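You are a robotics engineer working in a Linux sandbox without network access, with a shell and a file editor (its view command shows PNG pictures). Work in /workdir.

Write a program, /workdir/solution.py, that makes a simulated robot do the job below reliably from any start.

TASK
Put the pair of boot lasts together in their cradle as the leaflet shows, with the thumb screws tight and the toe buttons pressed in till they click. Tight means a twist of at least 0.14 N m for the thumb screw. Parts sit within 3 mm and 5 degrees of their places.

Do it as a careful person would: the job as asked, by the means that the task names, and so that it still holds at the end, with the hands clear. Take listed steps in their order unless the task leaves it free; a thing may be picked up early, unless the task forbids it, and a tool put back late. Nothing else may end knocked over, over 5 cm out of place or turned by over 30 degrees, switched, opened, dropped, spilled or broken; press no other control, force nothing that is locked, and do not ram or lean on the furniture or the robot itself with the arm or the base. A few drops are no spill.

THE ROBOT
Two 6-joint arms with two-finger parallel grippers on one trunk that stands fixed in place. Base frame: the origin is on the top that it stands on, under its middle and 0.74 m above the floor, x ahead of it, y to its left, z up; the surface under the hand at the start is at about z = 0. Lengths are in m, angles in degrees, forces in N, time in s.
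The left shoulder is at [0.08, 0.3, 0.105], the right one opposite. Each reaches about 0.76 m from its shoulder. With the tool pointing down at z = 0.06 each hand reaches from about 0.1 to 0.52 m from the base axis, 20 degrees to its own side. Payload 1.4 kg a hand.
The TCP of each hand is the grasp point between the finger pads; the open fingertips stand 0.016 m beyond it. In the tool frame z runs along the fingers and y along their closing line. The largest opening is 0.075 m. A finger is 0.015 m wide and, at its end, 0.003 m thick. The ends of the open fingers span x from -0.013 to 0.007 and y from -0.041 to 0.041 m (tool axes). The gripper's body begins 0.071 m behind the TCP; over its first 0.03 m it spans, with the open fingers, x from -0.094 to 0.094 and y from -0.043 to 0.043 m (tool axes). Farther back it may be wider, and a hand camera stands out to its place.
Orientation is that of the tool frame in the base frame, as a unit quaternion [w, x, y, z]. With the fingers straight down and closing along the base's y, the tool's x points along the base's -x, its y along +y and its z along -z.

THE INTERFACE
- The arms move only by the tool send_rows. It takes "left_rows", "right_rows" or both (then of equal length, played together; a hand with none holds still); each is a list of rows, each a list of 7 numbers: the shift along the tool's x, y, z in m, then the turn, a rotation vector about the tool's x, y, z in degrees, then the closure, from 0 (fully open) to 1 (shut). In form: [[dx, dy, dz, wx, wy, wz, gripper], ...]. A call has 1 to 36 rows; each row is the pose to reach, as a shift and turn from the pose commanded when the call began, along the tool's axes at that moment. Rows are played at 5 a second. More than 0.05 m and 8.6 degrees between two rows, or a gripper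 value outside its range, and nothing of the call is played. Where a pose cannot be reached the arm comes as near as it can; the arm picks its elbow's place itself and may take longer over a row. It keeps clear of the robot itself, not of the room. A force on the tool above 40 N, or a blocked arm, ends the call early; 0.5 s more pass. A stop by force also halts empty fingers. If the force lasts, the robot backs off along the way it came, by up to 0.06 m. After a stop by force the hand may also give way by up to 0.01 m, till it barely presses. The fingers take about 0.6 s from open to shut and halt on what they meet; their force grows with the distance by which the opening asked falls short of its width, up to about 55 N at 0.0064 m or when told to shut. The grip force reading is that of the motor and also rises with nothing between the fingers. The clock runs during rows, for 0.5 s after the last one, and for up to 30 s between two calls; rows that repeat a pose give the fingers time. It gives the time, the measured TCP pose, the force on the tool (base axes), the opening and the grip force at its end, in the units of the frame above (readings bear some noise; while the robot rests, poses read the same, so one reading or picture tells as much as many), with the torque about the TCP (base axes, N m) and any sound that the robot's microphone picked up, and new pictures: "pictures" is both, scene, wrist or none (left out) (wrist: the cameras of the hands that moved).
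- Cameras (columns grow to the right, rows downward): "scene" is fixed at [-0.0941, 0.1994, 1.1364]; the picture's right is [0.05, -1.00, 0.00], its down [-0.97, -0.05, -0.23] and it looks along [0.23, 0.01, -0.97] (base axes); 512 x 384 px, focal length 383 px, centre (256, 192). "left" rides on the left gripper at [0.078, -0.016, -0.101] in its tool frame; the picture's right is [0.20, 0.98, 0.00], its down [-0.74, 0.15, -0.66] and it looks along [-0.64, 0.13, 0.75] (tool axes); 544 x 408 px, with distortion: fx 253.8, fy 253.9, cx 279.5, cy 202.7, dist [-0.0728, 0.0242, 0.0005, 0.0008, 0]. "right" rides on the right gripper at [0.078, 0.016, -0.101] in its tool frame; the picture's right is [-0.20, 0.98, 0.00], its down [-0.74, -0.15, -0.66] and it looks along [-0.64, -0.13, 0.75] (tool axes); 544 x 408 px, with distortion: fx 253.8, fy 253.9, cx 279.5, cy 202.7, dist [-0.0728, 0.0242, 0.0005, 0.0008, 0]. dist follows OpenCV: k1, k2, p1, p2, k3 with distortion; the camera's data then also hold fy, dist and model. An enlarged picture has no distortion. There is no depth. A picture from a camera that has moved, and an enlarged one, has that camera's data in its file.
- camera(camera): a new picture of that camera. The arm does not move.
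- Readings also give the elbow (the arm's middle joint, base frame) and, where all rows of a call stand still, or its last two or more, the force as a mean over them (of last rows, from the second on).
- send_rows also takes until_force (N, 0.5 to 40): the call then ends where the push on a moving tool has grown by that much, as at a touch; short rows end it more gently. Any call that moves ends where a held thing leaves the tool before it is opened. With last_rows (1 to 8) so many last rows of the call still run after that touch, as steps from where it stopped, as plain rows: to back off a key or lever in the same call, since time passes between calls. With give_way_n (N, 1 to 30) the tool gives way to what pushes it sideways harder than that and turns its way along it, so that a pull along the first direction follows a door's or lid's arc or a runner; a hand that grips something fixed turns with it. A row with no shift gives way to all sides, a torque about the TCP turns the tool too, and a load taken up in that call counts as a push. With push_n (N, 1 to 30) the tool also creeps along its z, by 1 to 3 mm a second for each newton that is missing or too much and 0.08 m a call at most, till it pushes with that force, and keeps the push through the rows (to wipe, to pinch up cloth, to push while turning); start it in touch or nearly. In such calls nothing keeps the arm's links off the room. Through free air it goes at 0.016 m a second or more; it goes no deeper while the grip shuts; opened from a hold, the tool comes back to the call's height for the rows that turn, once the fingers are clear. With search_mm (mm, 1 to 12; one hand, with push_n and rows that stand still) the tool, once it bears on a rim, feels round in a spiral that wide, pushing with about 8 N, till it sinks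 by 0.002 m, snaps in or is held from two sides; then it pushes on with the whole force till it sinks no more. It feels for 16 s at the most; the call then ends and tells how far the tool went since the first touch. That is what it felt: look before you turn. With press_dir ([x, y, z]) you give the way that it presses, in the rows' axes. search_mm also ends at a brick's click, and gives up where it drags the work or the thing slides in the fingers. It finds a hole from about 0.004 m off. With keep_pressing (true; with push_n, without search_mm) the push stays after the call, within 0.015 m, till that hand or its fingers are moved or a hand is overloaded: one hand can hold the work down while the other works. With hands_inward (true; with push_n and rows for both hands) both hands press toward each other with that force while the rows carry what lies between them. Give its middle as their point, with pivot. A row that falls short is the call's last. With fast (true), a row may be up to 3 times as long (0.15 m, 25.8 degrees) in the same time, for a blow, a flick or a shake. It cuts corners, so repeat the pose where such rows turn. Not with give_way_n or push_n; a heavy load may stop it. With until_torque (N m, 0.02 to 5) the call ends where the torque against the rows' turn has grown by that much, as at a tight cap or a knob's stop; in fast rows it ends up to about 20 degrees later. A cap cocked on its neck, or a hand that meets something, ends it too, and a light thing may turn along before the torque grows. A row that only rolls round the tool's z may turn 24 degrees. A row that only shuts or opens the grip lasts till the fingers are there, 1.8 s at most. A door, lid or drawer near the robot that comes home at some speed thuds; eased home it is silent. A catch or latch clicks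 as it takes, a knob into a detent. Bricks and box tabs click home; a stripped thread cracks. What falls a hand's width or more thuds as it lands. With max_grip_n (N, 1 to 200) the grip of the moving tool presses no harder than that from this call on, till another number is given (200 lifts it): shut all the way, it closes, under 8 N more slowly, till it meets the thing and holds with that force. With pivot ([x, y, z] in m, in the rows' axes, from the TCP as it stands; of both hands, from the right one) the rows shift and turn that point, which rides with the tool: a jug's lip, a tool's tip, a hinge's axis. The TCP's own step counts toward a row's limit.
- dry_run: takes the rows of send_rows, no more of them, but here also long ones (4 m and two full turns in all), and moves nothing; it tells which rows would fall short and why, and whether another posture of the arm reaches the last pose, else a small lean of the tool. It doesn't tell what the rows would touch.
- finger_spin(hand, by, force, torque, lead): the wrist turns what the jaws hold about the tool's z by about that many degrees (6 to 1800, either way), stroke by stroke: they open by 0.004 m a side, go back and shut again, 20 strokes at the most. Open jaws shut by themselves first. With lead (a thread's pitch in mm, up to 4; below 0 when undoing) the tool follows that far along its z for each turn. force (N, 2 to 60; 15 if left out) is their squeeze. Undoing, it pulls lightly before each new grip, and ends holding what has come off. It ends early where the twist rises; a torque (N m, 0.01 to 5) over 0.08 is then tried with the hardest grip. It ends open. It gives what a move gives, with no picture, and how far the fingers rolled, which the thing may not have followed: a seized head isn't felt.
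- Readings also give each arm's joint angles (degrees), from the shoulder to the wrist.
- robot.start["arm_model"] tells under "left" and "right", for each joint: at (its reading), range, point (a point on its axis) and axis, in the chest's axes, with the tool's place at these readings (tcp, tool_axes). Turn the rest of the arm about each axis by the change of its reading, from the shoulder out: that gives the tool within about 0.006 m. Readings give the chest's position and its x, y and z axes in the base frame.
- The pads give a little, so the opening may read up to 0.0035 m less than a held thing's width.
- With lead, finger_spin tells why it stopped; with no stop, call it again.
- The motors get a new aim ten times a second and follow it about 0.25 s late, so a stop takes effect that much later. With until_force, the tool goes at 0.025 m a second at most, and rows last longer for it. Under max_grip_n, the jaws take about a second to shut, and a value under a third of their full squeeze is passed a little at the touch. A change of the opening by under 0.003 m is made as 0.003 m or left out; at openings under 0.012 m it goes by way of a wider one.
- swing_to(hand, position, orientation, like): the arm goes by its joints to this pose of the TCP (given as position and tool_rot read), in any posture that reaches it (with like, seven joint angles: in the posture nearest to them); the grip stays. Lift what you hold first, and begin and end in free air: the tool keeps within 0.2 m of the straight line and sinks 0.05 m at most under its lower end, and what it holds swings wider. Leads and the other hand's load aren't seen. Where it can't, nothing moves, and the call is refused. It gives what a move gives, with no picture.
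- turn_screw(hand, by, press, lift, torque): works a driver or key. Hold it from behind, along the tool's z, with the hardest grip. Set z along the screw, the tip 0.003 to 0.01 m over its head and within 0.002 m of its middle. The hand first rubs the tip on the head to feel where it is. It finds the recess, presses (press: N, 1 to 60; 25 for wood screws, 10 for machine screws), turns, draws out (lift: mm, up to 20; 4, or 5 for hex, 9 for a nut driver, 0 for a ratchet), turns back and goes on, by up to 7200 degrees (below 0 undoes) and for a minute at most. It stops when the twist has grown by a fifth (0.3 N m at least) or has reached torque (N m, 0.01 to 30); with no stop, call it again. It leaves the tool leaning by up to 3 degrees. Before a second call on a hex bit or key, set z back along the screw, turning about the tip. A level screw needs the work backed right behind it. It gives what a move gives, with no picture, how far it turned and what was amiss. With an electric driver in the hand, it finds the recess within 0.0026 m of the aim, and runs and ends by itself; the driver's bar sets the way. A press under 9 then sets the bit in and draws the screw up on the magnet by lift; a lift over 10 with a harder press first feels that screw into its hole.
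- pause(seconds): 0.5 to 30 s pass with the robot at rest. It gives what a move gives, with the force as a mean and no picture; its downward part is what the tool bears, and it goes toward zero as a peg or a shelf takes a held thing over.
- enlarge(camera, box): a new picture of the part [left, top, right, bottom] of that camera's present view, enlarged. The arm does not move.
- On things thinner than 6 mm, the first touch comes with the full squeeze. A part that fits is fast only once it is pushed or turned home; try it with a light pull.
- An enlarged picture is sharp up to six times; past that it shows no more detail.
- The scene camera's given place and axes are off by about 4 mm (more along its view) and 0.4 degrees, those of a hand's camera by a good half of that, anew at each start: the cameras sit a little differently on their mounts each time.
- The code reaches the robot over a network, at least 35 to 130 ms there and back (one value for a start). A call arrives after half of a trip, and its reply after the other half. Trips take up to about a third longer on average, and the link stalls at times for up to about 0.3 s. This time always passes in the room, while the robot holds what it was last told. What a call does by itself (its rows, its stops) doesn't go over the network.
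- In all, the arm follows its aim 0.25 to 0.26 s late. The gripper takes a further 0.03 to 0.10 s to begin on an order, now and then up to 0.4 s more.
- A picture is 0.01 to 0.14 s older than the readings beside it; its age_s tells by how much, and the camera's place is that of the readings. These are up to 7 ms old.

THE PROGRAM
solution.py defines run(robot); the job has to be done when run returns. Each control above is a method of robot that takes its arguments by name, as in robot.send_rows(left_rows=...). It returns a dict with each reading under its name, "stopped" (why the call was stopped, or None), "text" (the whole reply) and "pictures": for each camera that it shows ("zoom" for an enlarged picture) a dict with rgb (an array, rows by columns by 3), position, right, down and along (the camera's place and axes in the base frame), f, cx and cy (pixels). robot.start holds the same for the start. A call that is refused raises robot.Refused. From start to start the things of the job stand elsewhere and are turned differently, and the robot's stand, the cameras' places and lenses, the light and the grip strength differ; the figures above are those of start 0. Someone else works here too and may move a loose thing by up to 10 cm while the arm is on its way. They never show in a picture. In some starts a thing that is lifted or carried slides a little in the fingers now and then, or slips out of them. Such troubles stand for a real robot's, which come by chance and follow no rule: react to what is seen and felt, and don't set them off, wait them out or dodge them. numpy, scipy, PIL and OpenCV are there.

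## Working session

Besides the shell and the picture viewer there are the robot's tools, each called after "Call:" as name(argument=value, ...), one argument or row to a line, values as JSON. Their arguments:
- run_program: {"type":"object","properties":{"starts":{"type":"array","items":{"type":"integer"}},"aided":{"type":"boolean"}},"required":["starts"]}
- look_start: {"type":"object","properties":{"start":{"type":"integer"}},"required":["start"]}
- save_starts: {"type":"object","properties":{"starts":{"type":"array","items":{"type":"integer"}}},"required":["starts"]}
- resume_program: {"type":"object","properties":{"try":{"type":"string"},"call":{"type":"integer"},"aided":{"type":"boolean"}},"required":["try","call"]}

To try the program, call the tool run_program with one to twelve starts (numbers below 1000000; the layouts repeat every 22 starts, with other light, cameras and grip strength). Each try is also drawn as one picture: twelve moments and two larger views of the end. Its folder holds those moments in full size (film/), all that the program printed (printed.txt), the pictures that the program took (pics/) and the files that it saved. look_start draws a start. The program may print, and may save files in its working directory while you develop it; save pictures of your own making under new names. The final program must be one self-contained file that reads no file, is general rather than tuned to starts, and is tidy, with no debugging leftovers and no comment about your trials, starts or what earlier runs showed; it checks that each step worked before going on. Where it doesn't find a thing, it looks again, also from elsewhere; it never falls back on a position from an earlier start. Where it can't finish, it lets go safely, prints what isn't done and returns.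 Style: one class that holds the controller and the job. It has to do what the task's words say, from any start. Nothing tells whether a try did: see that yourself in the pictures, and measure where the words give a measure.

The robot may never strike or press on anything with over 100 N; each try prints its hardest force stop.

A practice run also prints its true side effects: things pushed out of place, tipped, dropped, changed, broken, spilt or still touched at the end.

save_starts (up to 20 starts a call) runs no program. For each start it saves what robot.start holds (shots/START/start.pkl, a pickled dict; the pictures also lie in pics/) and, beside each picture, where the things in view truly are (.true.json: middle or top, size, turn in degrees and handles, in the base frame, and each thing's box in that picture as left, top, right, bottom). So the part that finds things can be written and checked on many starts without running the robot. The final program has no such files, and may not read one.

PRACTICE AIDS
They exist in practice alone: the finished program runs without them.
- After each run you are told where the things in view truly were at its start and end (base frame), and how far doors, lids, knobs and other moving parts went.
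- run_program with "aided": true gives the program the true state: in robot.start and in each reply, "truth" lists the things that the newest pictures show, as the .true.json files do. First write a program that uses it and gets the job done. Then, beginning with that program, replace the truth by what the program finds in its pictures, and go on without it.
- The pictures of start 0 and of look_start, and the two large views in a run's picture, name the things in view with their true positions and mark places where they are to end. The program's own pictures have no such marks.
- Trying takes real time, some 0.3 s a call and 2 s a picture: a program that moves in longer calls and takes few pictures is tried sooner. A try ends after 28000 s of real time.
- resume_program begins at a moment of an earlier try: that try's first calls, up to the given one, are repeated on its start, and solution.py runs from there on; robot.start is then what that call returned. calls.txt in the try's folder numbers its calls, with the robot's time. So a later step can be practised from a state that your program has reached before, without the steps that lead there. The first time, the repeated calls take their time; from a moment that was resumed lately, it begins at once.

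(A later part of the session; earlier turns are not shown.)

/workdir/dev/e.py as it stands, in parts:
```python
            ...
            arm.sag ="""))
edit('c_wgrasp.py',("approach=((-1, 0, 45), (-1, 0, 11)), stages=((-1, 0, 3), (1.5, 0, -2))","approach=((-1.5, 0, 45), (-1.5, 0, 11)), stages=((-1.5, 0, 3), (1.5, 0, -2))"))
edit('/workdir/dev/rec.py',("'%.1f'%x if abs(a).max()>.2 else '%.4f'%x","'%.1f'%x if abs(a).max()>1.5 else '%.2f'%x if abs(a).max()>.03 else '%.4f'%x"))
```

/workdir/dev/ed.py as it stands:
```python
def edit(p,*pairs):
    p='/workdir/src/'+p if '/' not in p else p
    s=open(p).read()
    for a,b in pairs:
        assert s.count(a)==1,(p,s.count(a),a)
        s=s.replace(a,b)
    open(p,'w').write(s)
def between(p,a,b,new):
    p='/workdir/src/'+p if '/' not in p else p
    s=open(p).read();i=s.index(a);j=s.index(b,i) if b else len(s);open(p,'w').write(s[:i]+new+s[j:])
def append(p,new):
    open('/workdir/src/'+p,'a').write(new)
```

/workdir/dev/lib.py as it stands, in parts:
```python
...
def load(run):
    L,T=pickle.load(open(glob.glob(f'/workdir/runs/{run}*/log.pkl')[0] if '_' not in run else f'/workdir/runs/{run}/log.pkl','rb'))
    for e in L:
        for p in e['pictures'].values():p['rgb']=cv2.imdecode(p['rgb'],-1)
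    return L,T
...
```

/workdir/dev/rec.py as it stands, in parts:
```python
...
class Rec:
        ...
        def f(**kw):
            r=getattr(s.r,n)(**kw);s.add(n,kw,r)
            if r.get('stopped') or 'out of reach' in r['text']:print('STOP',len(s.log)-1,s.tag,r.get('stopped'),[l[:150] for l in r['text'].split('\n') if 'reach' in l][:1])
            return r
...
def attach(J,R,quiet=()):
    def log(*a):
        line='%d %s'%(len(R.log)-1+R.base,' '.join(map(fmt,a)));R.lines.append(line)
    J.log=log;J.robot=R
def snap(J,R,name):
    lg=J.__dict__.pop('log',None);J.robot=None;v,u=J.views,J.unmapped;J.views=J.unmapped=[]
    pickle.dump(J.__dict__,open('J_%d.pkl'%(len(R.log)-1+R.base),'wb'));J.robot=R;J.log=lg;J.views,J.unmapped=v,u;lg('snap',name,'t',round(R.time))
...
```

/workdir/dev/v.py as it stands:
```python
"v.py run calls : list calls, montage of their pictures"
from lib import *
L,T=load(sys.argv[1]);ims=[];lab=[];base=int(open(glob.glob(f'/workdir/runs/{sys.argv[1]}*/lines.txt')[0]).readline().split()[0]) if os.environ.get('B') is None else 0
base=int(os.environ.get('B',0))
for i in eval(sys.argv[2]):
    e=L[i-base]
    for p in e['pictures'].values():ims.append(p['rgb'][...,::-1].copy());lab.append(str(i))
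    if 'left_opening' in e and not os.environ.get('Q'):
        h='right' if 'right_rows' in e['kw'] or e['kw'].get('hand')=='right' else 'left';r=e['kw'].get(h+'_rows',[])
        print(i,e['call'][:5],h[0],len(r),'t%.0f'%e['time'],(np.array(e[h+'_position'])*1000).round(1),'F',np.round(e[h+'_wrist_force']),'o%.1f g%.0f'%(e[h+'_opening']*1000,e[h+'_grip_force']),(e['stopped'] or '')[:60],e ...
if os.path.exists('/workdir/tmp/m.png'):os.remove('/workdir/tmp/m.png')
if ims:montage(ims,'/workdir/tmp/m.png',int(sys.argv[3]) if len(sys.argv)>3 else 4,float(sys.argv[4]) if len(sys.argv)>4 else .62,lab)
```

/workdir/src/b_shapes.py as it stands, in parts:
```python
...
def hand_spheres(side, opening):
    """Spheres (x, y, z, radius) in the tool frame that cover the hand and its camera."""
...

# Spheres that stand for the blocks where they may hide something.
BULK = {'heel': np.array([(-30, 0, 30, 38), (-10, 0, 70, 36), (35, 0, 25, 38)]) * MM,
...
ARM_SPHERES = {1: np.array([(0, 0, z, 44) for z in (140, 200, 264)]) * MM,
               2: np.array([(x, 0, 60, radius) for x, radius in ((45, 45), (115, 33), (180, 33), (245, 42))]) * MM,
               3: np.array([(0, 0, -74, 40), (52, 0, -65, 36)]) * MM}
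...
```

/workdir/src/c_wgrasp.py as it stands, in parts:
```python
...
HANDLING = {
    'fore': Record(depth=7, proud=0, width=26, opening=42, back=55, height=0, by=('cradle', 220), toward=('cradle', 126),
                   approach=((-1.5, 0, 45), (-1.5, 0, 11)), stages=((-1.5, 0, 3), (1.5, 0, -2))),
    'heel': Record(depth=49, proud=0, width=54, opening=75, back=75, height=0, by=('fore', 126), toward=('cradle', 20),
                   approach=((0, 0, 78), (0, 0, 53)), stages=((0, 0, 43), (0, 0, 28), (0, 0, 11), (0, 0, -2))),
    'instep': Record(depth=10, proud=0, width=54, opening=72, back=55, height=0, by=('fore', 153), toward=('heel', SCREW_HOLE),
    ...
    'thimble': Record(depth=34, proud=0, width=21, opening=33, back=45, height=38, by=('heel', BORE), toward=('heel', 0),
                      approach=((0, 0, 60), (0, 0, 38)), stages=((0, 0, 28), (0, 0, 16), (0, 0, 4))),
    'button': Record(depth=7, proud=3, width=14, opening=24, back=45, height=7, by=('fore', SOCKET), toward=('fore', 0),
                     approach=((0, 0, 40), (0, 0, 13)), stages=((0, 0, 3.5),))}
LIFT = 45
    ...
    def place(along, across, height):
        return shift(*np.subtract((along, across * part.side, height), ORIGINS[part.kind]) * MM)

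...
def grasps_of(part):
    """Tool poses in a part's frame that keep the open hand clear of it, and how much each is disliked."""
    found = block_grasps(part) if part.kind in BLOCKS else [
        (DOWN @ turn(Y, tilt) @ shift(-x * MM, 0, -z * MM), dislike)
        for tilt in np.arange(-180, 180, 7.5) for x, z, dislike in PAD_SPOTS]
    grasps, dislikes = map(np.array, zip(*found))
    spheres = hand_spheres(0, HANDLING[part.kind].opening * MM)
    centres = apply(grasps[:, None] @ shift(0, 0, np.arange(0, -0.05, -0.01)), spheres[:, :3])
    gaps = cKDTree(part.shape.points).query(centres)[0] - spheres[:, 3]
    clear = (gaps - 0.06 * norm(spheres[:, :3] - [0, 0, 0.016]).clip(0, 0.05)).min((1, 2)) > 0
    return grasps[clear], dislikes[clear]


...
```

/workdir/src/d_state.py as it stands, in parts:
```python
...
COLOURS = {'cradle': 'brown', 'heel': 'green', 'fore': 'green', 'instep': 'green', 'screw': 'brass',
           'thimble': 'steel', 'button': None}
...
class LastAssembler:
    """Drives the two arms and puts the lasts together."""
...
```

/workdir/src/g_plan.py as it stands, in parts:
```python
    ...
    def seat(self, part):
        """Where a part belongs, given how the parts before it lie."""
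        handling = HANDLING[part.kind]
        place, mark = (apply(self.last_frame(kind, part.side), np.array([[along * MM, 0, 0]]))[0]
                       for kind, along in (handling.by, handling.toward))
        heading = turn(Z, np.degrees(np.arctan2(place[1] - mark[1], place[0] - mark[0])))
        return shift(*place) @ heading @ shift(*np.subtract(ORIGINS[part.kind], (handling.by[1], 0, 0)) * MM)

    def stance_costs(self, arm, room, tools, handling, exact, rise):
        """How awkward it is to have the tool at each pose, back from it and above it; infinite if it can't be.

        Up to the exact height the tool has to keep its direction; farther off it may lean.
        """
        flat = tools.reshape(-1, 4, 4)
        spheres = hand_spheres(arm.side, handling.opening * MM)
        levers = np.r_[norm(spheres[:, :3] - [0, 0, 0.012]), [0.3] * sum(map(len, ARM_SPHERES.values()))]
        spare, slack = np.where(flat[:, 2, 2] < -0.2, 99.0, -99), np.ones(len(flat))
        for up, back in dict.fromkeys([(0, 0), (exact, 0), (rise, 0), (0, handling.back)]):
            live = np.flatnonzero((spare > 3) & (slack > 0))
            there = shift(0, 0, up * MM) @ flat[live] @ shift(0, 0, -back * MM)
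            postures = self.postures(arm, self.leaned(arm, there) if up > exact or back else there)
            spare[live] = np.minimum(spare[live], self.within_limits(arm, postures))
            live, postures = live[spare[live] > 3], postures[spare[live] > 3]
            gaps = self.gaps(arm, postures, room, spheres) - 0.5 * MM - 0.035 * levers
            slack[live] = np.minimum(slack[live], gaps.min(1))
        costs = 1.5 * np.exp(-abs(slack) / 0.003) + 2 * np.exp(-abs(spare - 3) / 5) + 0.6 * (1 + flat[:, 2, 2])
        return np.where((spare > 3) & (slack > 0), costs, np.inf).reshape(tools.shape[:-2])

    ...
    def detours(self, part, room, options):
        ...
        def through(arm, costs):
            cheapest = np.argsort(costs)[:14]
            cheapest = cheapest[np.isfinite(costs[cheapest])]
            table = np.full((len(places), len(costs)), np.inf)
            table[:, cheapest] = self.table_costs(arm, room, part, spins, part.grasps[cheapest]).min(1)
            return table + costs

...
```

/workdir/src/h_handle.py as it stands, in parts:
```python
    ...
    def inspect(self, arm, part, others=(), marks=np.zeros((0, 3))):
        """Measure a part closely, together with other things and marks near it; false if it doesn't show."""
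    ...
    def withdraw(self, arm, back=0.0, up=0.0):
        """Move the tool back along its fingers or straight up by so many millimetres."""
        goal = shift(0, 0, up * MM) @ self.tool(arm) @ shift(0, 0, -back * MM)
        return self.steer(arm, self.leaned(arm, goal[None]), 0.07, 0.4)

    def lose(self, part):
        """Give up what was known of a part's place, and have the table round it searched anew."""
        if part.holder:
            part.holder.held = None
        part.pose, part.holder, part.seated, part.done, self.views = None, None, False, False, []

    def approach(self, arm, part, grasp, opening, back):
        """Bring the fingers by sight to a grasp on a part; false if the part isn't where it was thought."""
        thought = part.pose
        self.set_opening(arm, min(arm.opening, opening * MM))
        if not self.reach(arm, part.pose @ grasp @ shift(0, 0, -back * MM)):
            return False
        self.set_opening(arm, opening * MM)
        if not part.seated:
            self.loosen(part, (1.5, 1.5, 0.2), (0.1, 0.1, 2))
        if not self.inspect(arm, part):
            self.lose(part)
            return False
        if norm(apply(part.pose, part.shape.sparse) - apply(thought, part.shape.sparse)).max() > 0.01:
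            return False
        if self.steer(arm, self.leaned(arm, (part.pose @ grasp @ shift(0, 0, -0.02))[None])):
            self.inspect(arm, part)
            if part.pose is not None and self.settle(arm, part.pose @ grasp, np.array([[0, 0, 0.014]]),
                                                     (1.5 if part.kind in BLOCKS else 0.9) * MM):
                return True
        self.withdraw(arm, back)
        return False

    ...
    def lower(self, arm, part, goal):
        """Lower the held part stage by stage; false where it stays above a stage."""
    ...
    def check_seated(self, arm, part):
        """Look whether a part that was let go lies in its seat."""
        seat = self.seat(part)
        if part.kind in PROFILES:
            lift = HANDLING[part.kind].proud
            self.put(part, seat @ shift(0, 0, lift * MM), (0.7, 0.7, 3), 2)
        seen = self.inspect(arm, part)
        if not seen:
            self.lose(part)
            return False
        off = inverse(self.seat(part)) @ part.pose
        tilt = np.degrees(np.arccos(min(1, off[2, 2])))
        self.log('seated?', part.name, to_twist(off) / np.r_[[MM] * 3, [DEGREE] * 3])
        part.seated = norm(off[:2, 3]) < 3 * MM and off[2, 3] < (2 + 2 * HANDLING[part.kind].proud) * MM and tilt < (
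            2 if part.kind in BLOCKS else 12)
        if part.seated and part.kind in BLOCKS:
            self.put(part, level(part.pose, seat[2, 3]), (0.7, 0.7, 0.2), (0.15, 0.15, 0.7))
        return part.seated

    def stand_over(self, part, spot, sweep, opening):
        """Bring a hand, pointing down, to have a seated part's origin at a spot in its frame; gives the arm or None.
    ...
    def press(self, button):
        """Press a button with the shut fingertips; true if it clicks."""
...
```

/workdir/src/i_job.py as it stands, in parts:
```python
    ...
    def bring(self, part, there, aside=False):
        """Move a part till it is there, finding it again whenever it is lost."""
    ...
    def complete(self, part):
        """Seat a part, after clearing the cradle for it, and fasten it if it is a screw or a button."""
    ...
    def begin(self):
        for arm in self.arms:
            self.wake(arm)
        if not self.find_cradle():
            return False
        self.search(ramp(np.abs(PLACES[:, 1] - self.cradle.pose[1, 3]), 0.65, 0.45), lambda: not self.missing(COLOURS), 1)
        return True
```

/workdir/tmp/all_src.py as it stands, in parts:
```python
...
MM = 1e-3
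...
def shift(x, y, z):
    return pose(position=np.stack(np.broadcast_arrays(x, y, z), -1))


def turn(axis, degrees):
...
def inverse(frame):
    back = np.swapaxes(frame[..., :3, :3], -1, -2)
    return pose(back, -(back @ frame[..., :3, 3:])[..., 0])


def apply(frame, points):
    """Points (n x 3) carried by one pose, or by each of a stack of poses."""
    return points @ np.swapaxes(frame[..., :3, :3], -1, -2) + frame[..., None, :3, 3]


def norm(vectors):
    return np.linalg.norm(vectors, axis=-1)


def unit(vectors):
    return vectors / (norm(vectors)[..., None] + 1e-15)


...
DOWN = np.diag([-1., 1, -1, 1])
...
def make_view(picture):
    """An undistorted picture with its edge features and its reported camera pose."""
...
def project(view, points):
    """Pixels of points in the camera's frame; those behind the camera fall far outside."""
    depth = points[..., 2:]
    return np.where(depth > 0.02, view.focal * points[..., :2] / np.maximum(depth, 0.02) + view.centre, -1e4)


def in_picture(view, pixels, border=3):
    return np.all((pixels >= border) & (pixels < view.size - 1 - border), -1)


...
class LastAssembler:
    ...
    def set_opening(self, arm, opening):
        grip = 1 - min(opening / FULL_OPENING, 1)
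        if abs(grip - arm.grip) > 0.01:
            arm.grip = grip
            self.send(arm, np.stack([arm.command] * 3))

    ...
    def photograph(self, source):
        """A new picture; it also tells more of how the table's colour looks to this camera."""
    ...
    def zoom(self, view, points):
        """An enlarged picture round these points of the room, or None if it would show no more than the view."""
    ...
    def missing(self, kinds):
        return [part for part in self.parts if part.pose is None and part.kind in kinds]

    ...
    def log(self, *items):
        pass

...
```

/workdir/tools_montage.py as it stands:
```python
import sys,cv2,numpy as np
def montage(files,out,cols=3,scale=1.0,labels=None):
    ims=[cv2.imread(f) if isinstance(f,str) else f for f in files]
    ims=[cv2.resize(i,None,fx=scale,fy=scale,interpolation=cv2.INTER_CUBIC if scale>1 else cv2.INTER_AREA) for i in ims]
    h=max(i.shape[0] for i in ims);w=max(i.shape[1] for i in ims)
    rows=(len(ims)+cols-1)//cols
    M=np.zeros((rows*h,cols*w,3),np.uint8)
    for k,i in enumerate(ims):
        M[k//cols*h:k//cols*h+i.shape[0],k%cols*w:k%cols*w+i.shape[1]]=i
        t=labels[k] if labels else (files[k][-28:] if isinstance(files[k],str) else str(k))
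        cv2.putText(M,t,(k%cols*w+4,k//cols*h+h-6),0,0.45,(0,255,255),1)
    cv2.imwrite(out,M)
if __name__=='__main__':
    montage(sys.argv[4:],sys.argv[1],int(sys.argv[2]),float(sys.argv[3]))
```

```bash
cd /workdir; grep -v '~' runs/020_start6/lines.txt | grep -v 'None 0$' | tr '\n' '|' | sed 's/|[a-z][^|]*//g' | tr '|' '\n' | cut -c1-170 | head -150; cat tmp/t7.txt | tail -8
```

```text
399 move left button (right 33.5 False)
408 closed left button 0.0125 [-0.0008 -0.0003 0.0006 -0.0030 0.0010 -0.0031]
411 in hand [-1.0 -0.0 -0.7 0.4 -5.4 -0.2]
430 move left button (right 33.5 False)
440 closed left button 0.0125 [0.0002 0.0006 0.0003 0.0042 -0.0017 0.0058]
443 in hand [1.6 0.0 -0.4 0.5 -3.4 0.3]
464 move left button (right 33.5 False)
473 closed left button 0.0125 [-0.0006 -0.0005 -0.0006 -0.0009 0.0007 -0.0015]
476 in hand [-0.6 0.1 -1.5 0.9 -4.6 -0.1]
495 move left button (right 33.4 False)
506 closed left button 0.0125 [0.0000 0.0003 -0.0001 0.0004 0.0010 0.0015]
509 in hand [0.1 0.2 1.0 0.0 5.8 0.1]
520 move left button (left 4.1 True)
529 closed left button 0.0125 [0.0004 0.0001 -0.0000 0.0031 -0.0002 0.0009]
532 in hand [0.3 -0.5 -1.0 -3.2 -7.9 -0.1]
536 aim left button True 15.4
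540 aim left button True 0.7
545 aim left button True 1.6
549 stage (0 0 3.5) [0.0 -0.2 4.8 0.3 -0.1 135.2]
554 seated? left button [0.5 0.6 5.8 4.6 -1.7 -0.0]
554 over left button left 0.124 [-5.1 -6.9 122.0 65.3 90.0 -5.1]
558 right screw [0.31 0.57 0.01] 0.59 1
709 snap left button t 1240
710 move left thimble (left 0.9 True)
721 closed left thimble 0.0185 [0.0009 -0.0004 0.0013 0.0004 -0.0050 0.0011]
724 in hand [1.5 -1.0 2.4 0.0 -0.3 0.1]
727 aim left thimble True 12.5
732 aim left thimble True 0.3
734 aim left thimble True 0.3
735 stage (0 0 28) [-0.3 0.4 28.9 -0.0 -0.0 -149.9]
736 stage (0 0 16) [-0.3 0.0 16.2 -0.0 -0.0 -150.2]
737 stage (0 0 4) [-0.2 0.5 6.9 -0.2 0.1 -149.8]
740 aim left thimble True 0.6
742 aim left thimble True 0.6
743 stage (0 0 28) [0.1 -0.1 28.7 -0.3 0.1 -149.9]
744 stage (0 0 16) [-0.1 0.2 16.6 -0.0 0.1 -150.0]
745 stage (0 0 4) [-0.1 -0.1 6.9 -0.1 0.0 -150.0]
748 aim left thimble True 1
751 aim left thimble True 1.2
753 stage (0 0 28) [0.1 -0.1 28.9 -0.1 0.1 -150.2]
754 stage (0 0 16) [-0.0 0.3 17.0 -0.1 -0.0 -149.8]
755 stage (0 0 4) [-0.0 0.0 7.1 -0.2 -0.1 -150.1]
758 aim left thimble True 0.7
761 aim left thimble True 0.7
762 stage (0 0 28) [0.4 -0.1 28.2 0.0 -0.1 -150.0]
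763 stage (0 0 16) [-0.1 -0.0 15.9 0.0 -0.1 -150.0]
764 stage (0 0 4) [0.4 0.1 6.9 -0.1 -0.1 -150.0]
767 aim left thimble True 1
770 aim left thimble True 0.7
771 stage (0 0 28) [-0.0 0.2 28.2 -0.2 0.0 -150.0]
772 stage (0 0 16) [0.1 -0.6 17.9 -0.3 0.0 -149.9]
773 stage (0 0 4) [-0.0 0.5 6.7 -0.2 0.0 -150.0]
784 move left thimble (left 0.9 True)
793 closed left thimble 0.0191 [0.0002 -0.0007 0.0007 -0.0047 0.0020 -0.0022]
796 in hand [0.20 -0.53 0.67 -0.23 0.57 -0.13]
799 aim left thimble True 13.2
802 aim left thimble True 0.8
805 aim left thimble True 0.1
806 stage (0 0 28) [0.0 -0.2 27.6 -0.0 0.2 -104.9]
807 stage (0 0 16) [0.4 -0.2 15.7 0.1 0.1 -105.0]
808 stage (0 0 4) [0.3 0.3 5.1 0.1 0.1 -105.1]
813 seated? left thimble [0.2 -0.4 0.2 0.1 1.7 0.0]
813 snap left thimble t 1357
813 move right button (left 3.4 True)
821 right button [0.15 0.73 0.01] 0.67 1
821 move right button (left 3.8 True)
829 right button [0.16 0.73 0.01] 0.72 2
829 move right button (left 3.4 True)
837 right button [0.15 0.73 0.01] 0.66 1
837 move right button (left 3.4 True)
845 right button [0.15 0.74 0.01] 0.63 1
845 move right button (left 3.5 True)
853 right button [0.16 0.74 0.01] 0.66 1
853 move right button (left 3.5 True)
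861 right button [0.16 0.74 0.01] 0.62 1
861 move right button (left 3.4 True)
865 snap right button t 1444
865 move right thimble (left 1.1 True)
876 closed right thimble 0.0185 [0.0016 -0.0006 0.0035 0.0068 0.0003 -0.0037]
879 in hand [-0.0 -0.5 3.5 0.4 0.0 -0.2]
882 aim right thimble True 4.6
886 aim right thimble True 0.7
888 aim right thimble True 0.7
889 stage (0 0 28) [0.8 -0.0 30.0 -0.0 -0.1 90.1]
890 stage (0 0 16) [0.8 -0.0 16.9 -0.0 -0.0 90.1]
891 stage (0 0 4) [0.2 -0.3 4.6 0.0 -0.0 90.1]
896 seated? right thimble [0.26 -0.32 -0.00 -0.09 0.78 0.00]
896 snap right thimble t 1478
896 over left screw left 0.872 [2.1 14.4 88.7 77.2 90.0 -47.9]
907 spin 590 4 None [366.9 324.3 120.2]
908 spin 360 3 None [366.7 322.8 120.0]
909 spin 507 5 the twist at the wrist rose to the torque asked for [368.7 322.8 121.4]
913 proud left screw [0.23 -0.70 -0.57]
913 snap left screw t 1679
12 ls:l5.0/-2> rs:l4.8/-6> rt:l2.1/-7> rb:l8.0/-8> lf:l0.2/-7 rf:l0.2/-7 lh:l2.9/0> lh:l0.5/-15 rh:l2.5/-7> rh:l0.6/-15 li:l0.8/-15 ri:l3.1/-45 ls:l1.5/-15 rs:l1.3/-15 lt:l0.9/-23 rt:l0.8/-23 lb:l3.5/-45 rb:l33.6/-8> rb:l33.5/0> rb:l5.6/30 107
13 left button NONE lf:l1.8/-15 rf:l0.3/0 lh:l2.5/0> lh:l0.6/-7 rh:l0.4/-15 li:l1.2/-23 ri:l0.6/-7 ls:l1.9/-14 right screw NONE lt:l0.9/-23 rt:l1.0/-38 left button NONE right button NONE 32
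14 lt:l1.6/-7> lb:l33.8/0> rb:l33.9/0> lf:r2.1/-23 rf:l0.9/-7 lh:l0.6/-15 rh:l0.4/-15 li:l1.3/-23 ri:l0.8/-15 ls:l5.7/-44 lt:l1.0/-23 lb:l3.3/30 rb:l8.2/0> rb:l3.8/-45 69
15 rs:l4.8/1> lf:l0.2/0 rf:l10.2/0> rf:l0.3/-7 lh:l0.4/-15 rh:l1.4/0 li:l0.8/-15 ls:r5.2/1> ls:l2.6/-15 rs:l1.4/-15 lt:l0.9/-23 rt:l1.6/23 lb:l8.2/-8> lb:r4.5/30 36
16 ls:l4.7/-2> lf:l0.3/0 rf:l0.4/0 lh:l0.4/-15 rh:l0.6/-15 li:l0.7/-15 ls:l1.4/-15 lt:l0.9/-23 rt:l2.2/-53 right button NONE 16
17 lf:l0.8/-15 rf:l1.5/-23 lh:l1.5/-23 rh:l0.4/-15 li:r1.8/-7 ri:l1.5/-15 ls:l5.2/9> ls:l2.0/-22 right screw NONE lt:l1.0/-38 rt:l1.1/-23 lb:r4.0/-45 rb:l4.6/-38 26
18 lf:l0.2/-7 rf:l8.2/0> rf:l0.3/-7 lh:l0.4/-15 rh:l0.5/-15 li:l0.7/-15 ls:l4.5/-28 rs:l4.7/-46> rs:l1.6/-15 lt:l0.9/-23 lb:l3.9/-45 14
19 ls:l5.5/1> rb:l33.7/0> lf:l0.9/-15 rf:l0.4/-7 lh:l1.3/-30 rh:l0.4/-15 li:r1.9/-15 ri:l1.4/-7 ls:l1.9/-15 lt:l1.0/-38 rt:l1.2/-45 lb:r5.4/23 rb:l34.1/0> rb:l4.8/-30 46
```

```bash
cd /workdir/dev; export OMP_NUM_THREADS=1; B=390 Q=1 python3 v.py 020_start6 '[544,545,553,554,557,558,559,815,816,817,818,819,820,821,823,824,825]' 4 .6; tail -3 ../runs/020_start6/lines.txt
```

```text
911 ~ 0.4 [0.04 0.15 -0.53 0.50 -0.01 -0.14] [-0.2 0.0 -1.6] [-0.0 0.1 -4.7 4.6 -0.0 -0.0]
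913 proud left screw [0.23 -0.70 -0.57]
913 snap left screw t 1679
```

View /workdir/tmp/m.png

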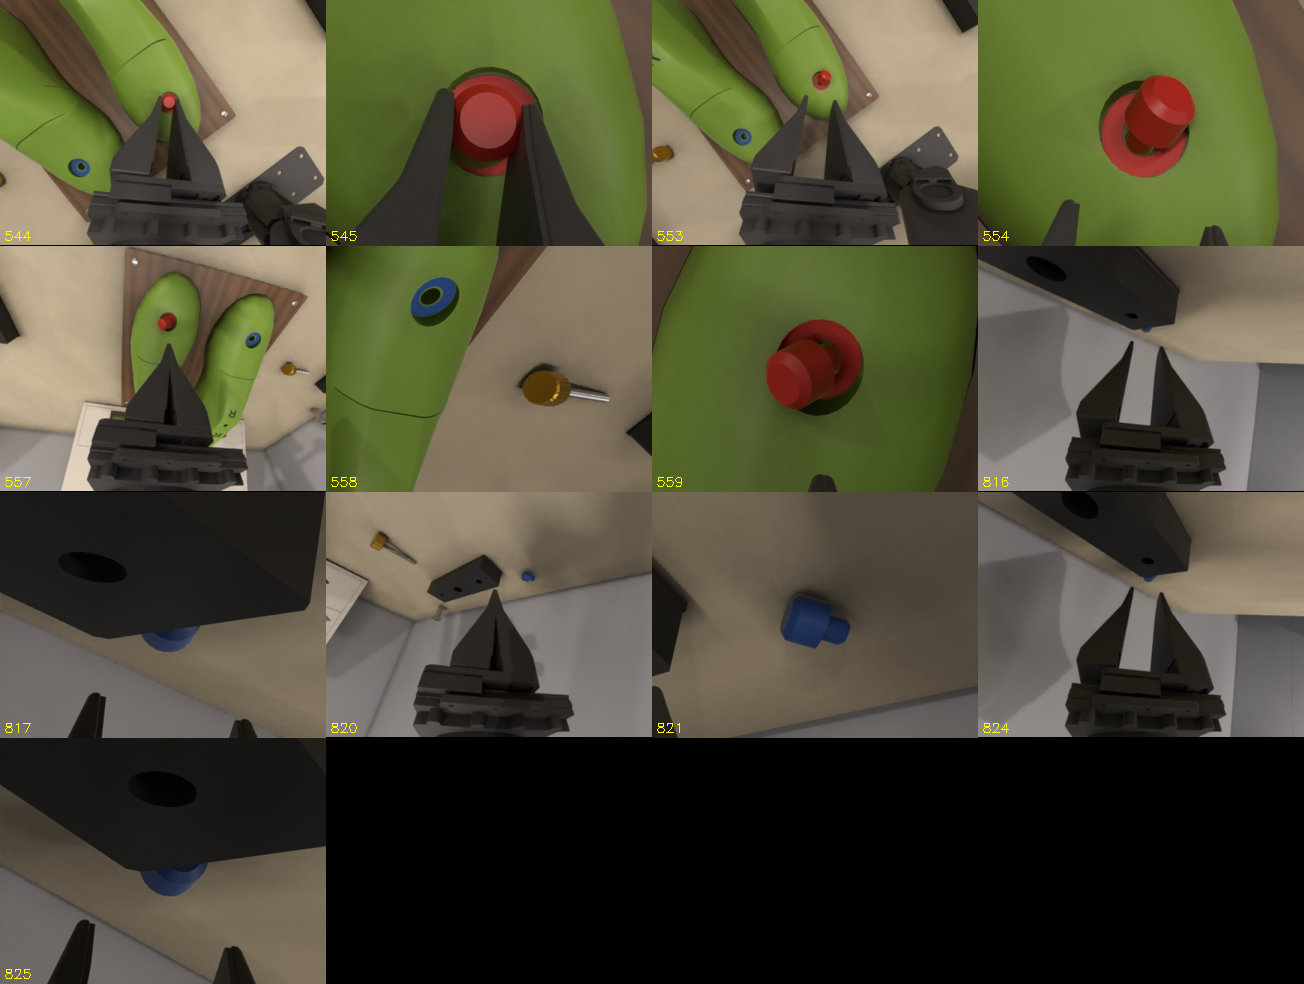

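```bash
cd /workdir/dev; export OMP_NUM_THREADS=1; cat > t10.py <<'EOF'
from lib import *
L,T=load('020_start6');ims=[];lab=[]
P=np.array([[.249,.322,.045]])
for i,e in enumerate(L):
    for k,p in e['pictures'].items():
        if i+390<545:continue
        v=make_view(p);c=apply(inverse(v.reported),P);u=project(v,c)[0]
        if in_picture(v,u,20) and v.focal/c[0,2]>1100:
            h=int(.03*v.focal/c[0,2]);im=cv2.getRectSubPix(v.rgb,(2*h,2*h),tuple(u.tolist()));ims.append(cv2.resize(im[...,::-1],(160,160),interpolation=cv2.INTER_CUBIC));lab.append('%d %d'%(i+390,np.degrees(np.arccos(unit(v.reported[:3,3]-P[0])[2]))))
print(len(ims));montage(ims[:32],'/workdir/tmp/m.png',8,1,lab)
EOF
python3 t10.py
```

```text
10
```

View /workdir/tmp/m.png

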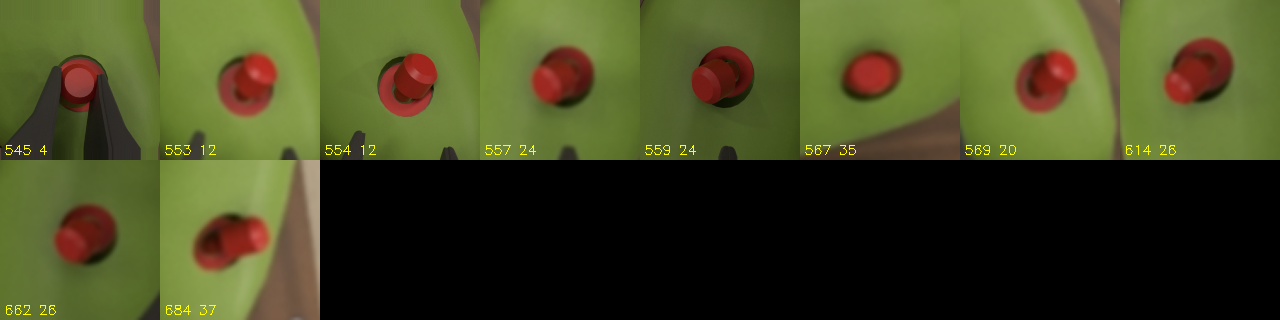

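```bash
cd /workdir/dev; export OMP_NUM_THREADS=1; sed -i 's/>1100/>600/; s/<545/<690/' t10.py; python3 t10.py; ls ../runs/020_start6/film | tail -4
```

```text
1
08_1272s.png
09_1413s.png
10_1489s.png
11_1679s.png
```

View /workdir/tmp/m.png

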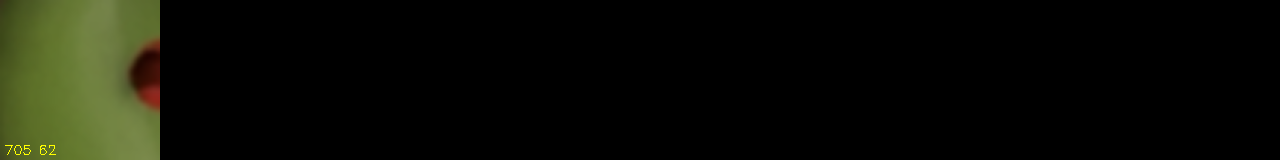

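```bash
cd /workdir/dev; export OMP_NUM_THREADS=1; B=390 Q=1 python3 v.py 020_start6 '[726,798,812,813,881,895,899,900,902,903,912,913]' 4 .6
```

```text
(no output)
```

View /workdir/tmp/m.png

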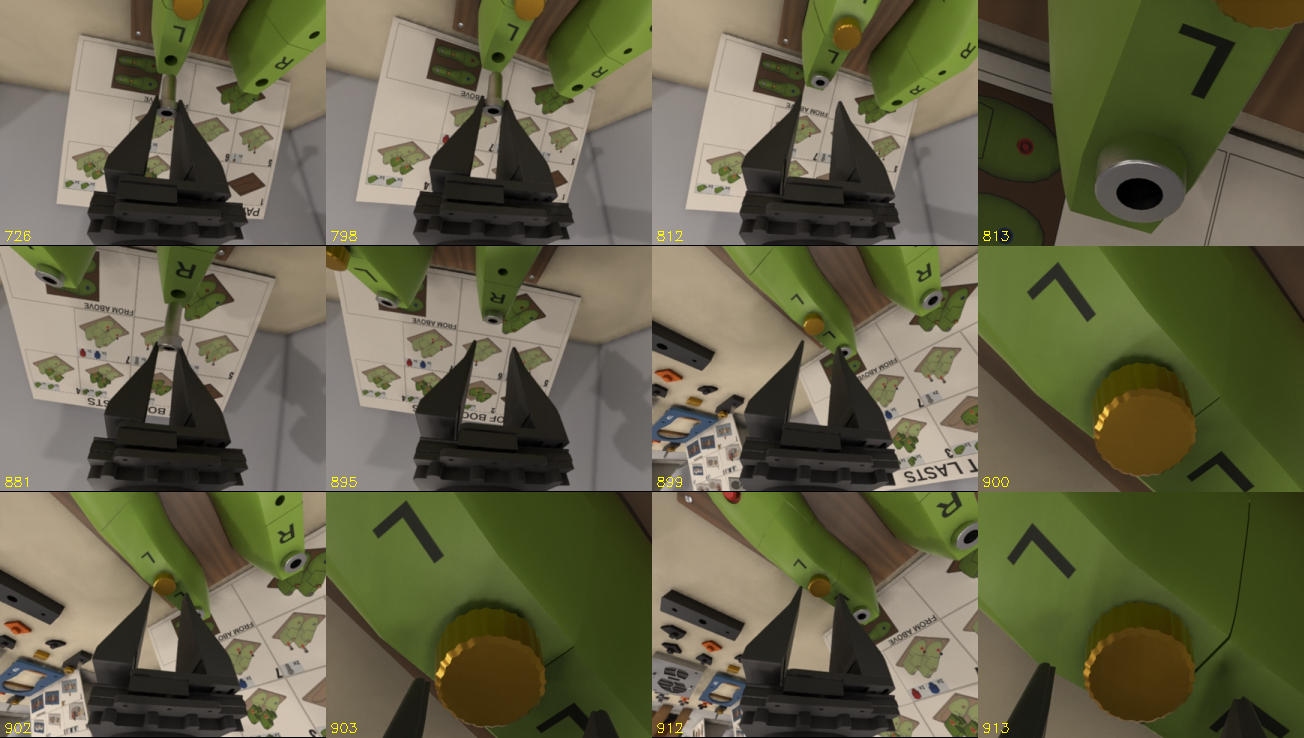

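```bash
cd /workdir/dev; export OMP_NUM_THREADS=1; python3 - <<'EOF'
from lib import *
for run in ('020_start6','014_start11','015_start6','017_start6'):
    L,T=load(run)
    print(run,[(i,l) for i,e in enumerate(L) for l in e.get('text','').split('\n') if 'sound' in l.lower() or 'click' in l or 'thud' in l][:20])
EOF
B=390 python3 v.py 020_start6 'range(546,554)'; grep -A8 '^545 aim' ../runs/020_start6/lines.txt; python3 -c "
import cv2,glob
ims=[cv2.imread(f) for f in sorted(glob.glob('/workdir/runs/020_start6/film/*'))];print(ims[0].shape)
import numpy as np
cv2.imwrite('/workdir/tmp/m.png',np.hstack([cv2.resize(i[130:230,200:300],None,fx=3,fy=3,interpolation=2) for i in ims[-5:]]))"
```

```text
020_start6 []
014_start11 []
015_start6 []
017_start6 []
546 send_ l 3 t883 [240.2 327.4  67.8] F [-0.  1. -0.] o12.5 g57  
547 send_ l 3 t884 [239.8 330.3  66.9] F [ 1.  0. -0.] o12.5 g57  
548 send_ l 2 t885 [240.3 327.7  68.6] F [-0.  0.  0.] o12.5 g57  
549 send_ l 5 t887 [239.8 329.8  59.7] F [0. 1. 2.] o12.5 g57  
550 send_ l 2 t888 [240.1 329.2  59.6] F [-0.  0.  0.] o12.5 g57  
551 send_ l 3 t889 [240.1 329.5  59.6] F [ 0.  0. -1.] o23.8 g0  
552 send_ l 6 t891 [216.6 346.8  95.5] F [ 0.  1. -0.] o23.8 g0  
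545 aim left button True 1.6
546 ~ 0.6 [-0.33 0.22 -0.16 0.05 0.09 -0.06] [0.05 -1.38 -0.04] [0.36 -0.54 0.19 0.16 0.06 0.80]
547 ~ 0.6 [0.46 -0.27 -0.07 0.17 0.08 0.03] [-0.11 1.21 -0.60] [-0.30 0.22 -0.16 0.06 0.08 -0.07]
548 ~ 0.6 [-0.29 0.43 0.02 -0.22 -0.02 -0.08] [-0.00 -1.07 0.86] [0.42 -0.25 -0.07 0.15 0.08 0.02]
549 ~ 0 [0.35 0.08 0.12 -0.38 0.28 0.19] [-0.10 0.25 1.29] [-0.3 1.7 1.7 -3.1 -0.0 -0.1]
549 stage (0 0 3.5) [0.0 -0.2 4.8 0.3 -0.1 135.2]
550 ~ 0 [-0.10 -0.20 -0.00 0.00 0.09 -0.00] [0.11 -0.36 -0.13] [0.0000 0.0000 0.0000 0.0000 0.0000 0.0000]
552 ~ 0.4 [0.53 0.07 0.13 -0.31 -0.08 0.21] [-0.86 1.09 0.55] [-10.9 0.7 -8.6 16.2 1.6 -13.6]
554 seated? left button [0.5 0.6 5.8 4.6 -1.7 -0.0]
(400, 640, 3)
```

View /workdir/tmp/m.png

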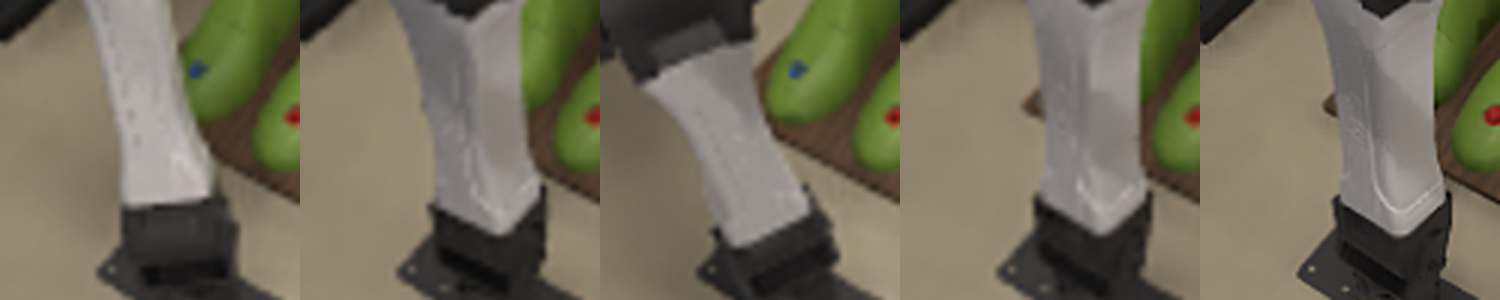

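```bash
cd /workdir/dev; cat > e7.py <<'EOF'
from ed import *
edit('c_wgrasp.py',("""        (DOWN @ turn(Y, tilt) @ shift(-x * MM, 0, -z * MM), dislike)
""","""        (shift(0, 0, 2 * MM * (part.kind == 'button')) @ DOWN @ turn(Y, tilt) @ shift(-x * MM, 0, -z * MM), dislike)
"""),("stages=((0, 0, 28), (0, 0, 16), (0, 0, 4)))","stages=((0, 0, 28), (0, 0, 19), (0, 0, 10)))"),
("stages=((0, 0, 3.5),))}","stages=((0, 0, 1.5),))}"))
edit('g_plan.py',("""            cheapest = np.argsort(costs)[:14]
            cheapest = cheapest[np.isfinite(costs[cheapest])]
""","""            spheres = hand_spheres(arm.side, HANDLING[part.kind].opening * MM)
            heights = apply(spins[0][:, None] @ part.grasps, spheres[:, :3])[..., 2] - spheres[:, 3]
            usable = (heights - leeway(spheres) > 0).all(-1).any(0) & np.isfinite(costs)
            cheapest = np.flatnonzero(usable)[np.argsort(costs[usable])[:12]]
"""),("""        levers = np.r_[norm(spheres[:, :3] - [0, 0, 0.012]), [0.3] * sum(map(len, ARM_SPHERES.values()))]
""","""        needed = np.r_[leeway(spheres), [0.011] * sum(map(len, ARM_SPHERES.values()))]
"""),("spheres) - 0.5 * MM - 0.035 * levers","spheres) - needed"))
edit('b_shapes.py',("""# Spheres that stand for the blocks""","""def leeway(spheres):
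    \"\"\"The gap that the hand's spheres need: the farther from the fingertips, the less sure their place.\"\"\"
    return 0.5 * MM + 0.035 * norm(spheres[:, :3] - [0, 0, 0.012])


# Spheres that stand for the blocks"""))
edit('h_handle.py',("""        if not self.inspect(arm, part):
            self.lose(part)
            return False
        if norm(apply""","""        seen = self.inspect(arm, part)
        if not seen and part.pose is not None and self.withdraw(arm, up=LIFT):
            seen = self.inspect(arm, part)
            self.withdraw(arm, up=-LIFT * seen)
        if not seen:
            self.lose(part)
            return False
        if norm(apply"""))
EOF
python3 e7.py
cat > x5.py <<'EOF'
def go(R):
    J=LastAssembler(R);attach(J,R)
    def tr(tag,p):
        t=[t for t in R.truth.values() if t['name'].startswith(p.colour+' toe')][0];f=[t for t in R.truth.values() if t['name']==p.name.split()[0]+' forepart'][0]
        J.log('TRUTH',tag,(np.array(t['centre'])-f['centre'])*1000,t.get('tilt'),t['centre'][2])
    J.begin();print('missing',[p.name for p in J.missing(COLOURS)],round(R.time))
    for p in J.parts[:2]:J.complete(p)
    snap(J,R,'fores')
    for p in J.parts[10:]:
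        J.check_seated=lambda arm,p:(J.inspect(arm,p),setattr(p,'seated',True),setattr(p,'pose',J.seat(p)@shift(0,0,.002)))
        ok=J.bring(p,lambda:p.seated);print(p.name,ok,round(R.time))
        if not ok:continue
        tr('released',p);R.pause(seconds=5);J.photograph(J.busy);tr('later',p)
        J.inspect=lambda arm,part,*a:(LastAssembler.inspect(J,arm,J.parts[p.side<0]),J.zoom(J.photograph(arm),apply(J.seat(p),p.shape.sparse)*1),setattr(p,'pose',J.seat(p)@shift(0,0,.002)))
        arm=J.stand_over(p,(1.5,0,14),[0],40);J.photograph(arm);tr('over',p)
        J.set_opening(arm,0);J.photograph(arm);tr('closed',p);J.log(arm.opening)
        J.set_opening(arm,.024);J.photograph(arm);tr('opened',p);J.withdraw(arm,25)
        J.stands_proud=lambda arm,p:J.photograph(arm)
        print(J.press(p));tr('pressed',p)
        del J.inspect
EOF
./mk.sh x5.py; export OMP_NUM_THREADS=1 OPENBLAS_NUM_THREADS=1; python3 t7.py '[12]'
```

```text
12 ls:l5.0/-2> rs:l4.8/-6> rt:l2.1/-7> rb:l7.0/0> lf:l0.2/-7 rf:l0.2/-7 lh:l2.9/0> lh:l0.5/-15 rh:l2.5/-7> rh:l0.6/-15 li:l0.8/-15 ri:l3.1/-45 ls:l1.5/-15 rs:l1.3/-15 lt:l0.3/-23 rt:l0.3/-23 lb:l3.5/-45 rb:l7.3/0> rb:l3.8/-45 100
```

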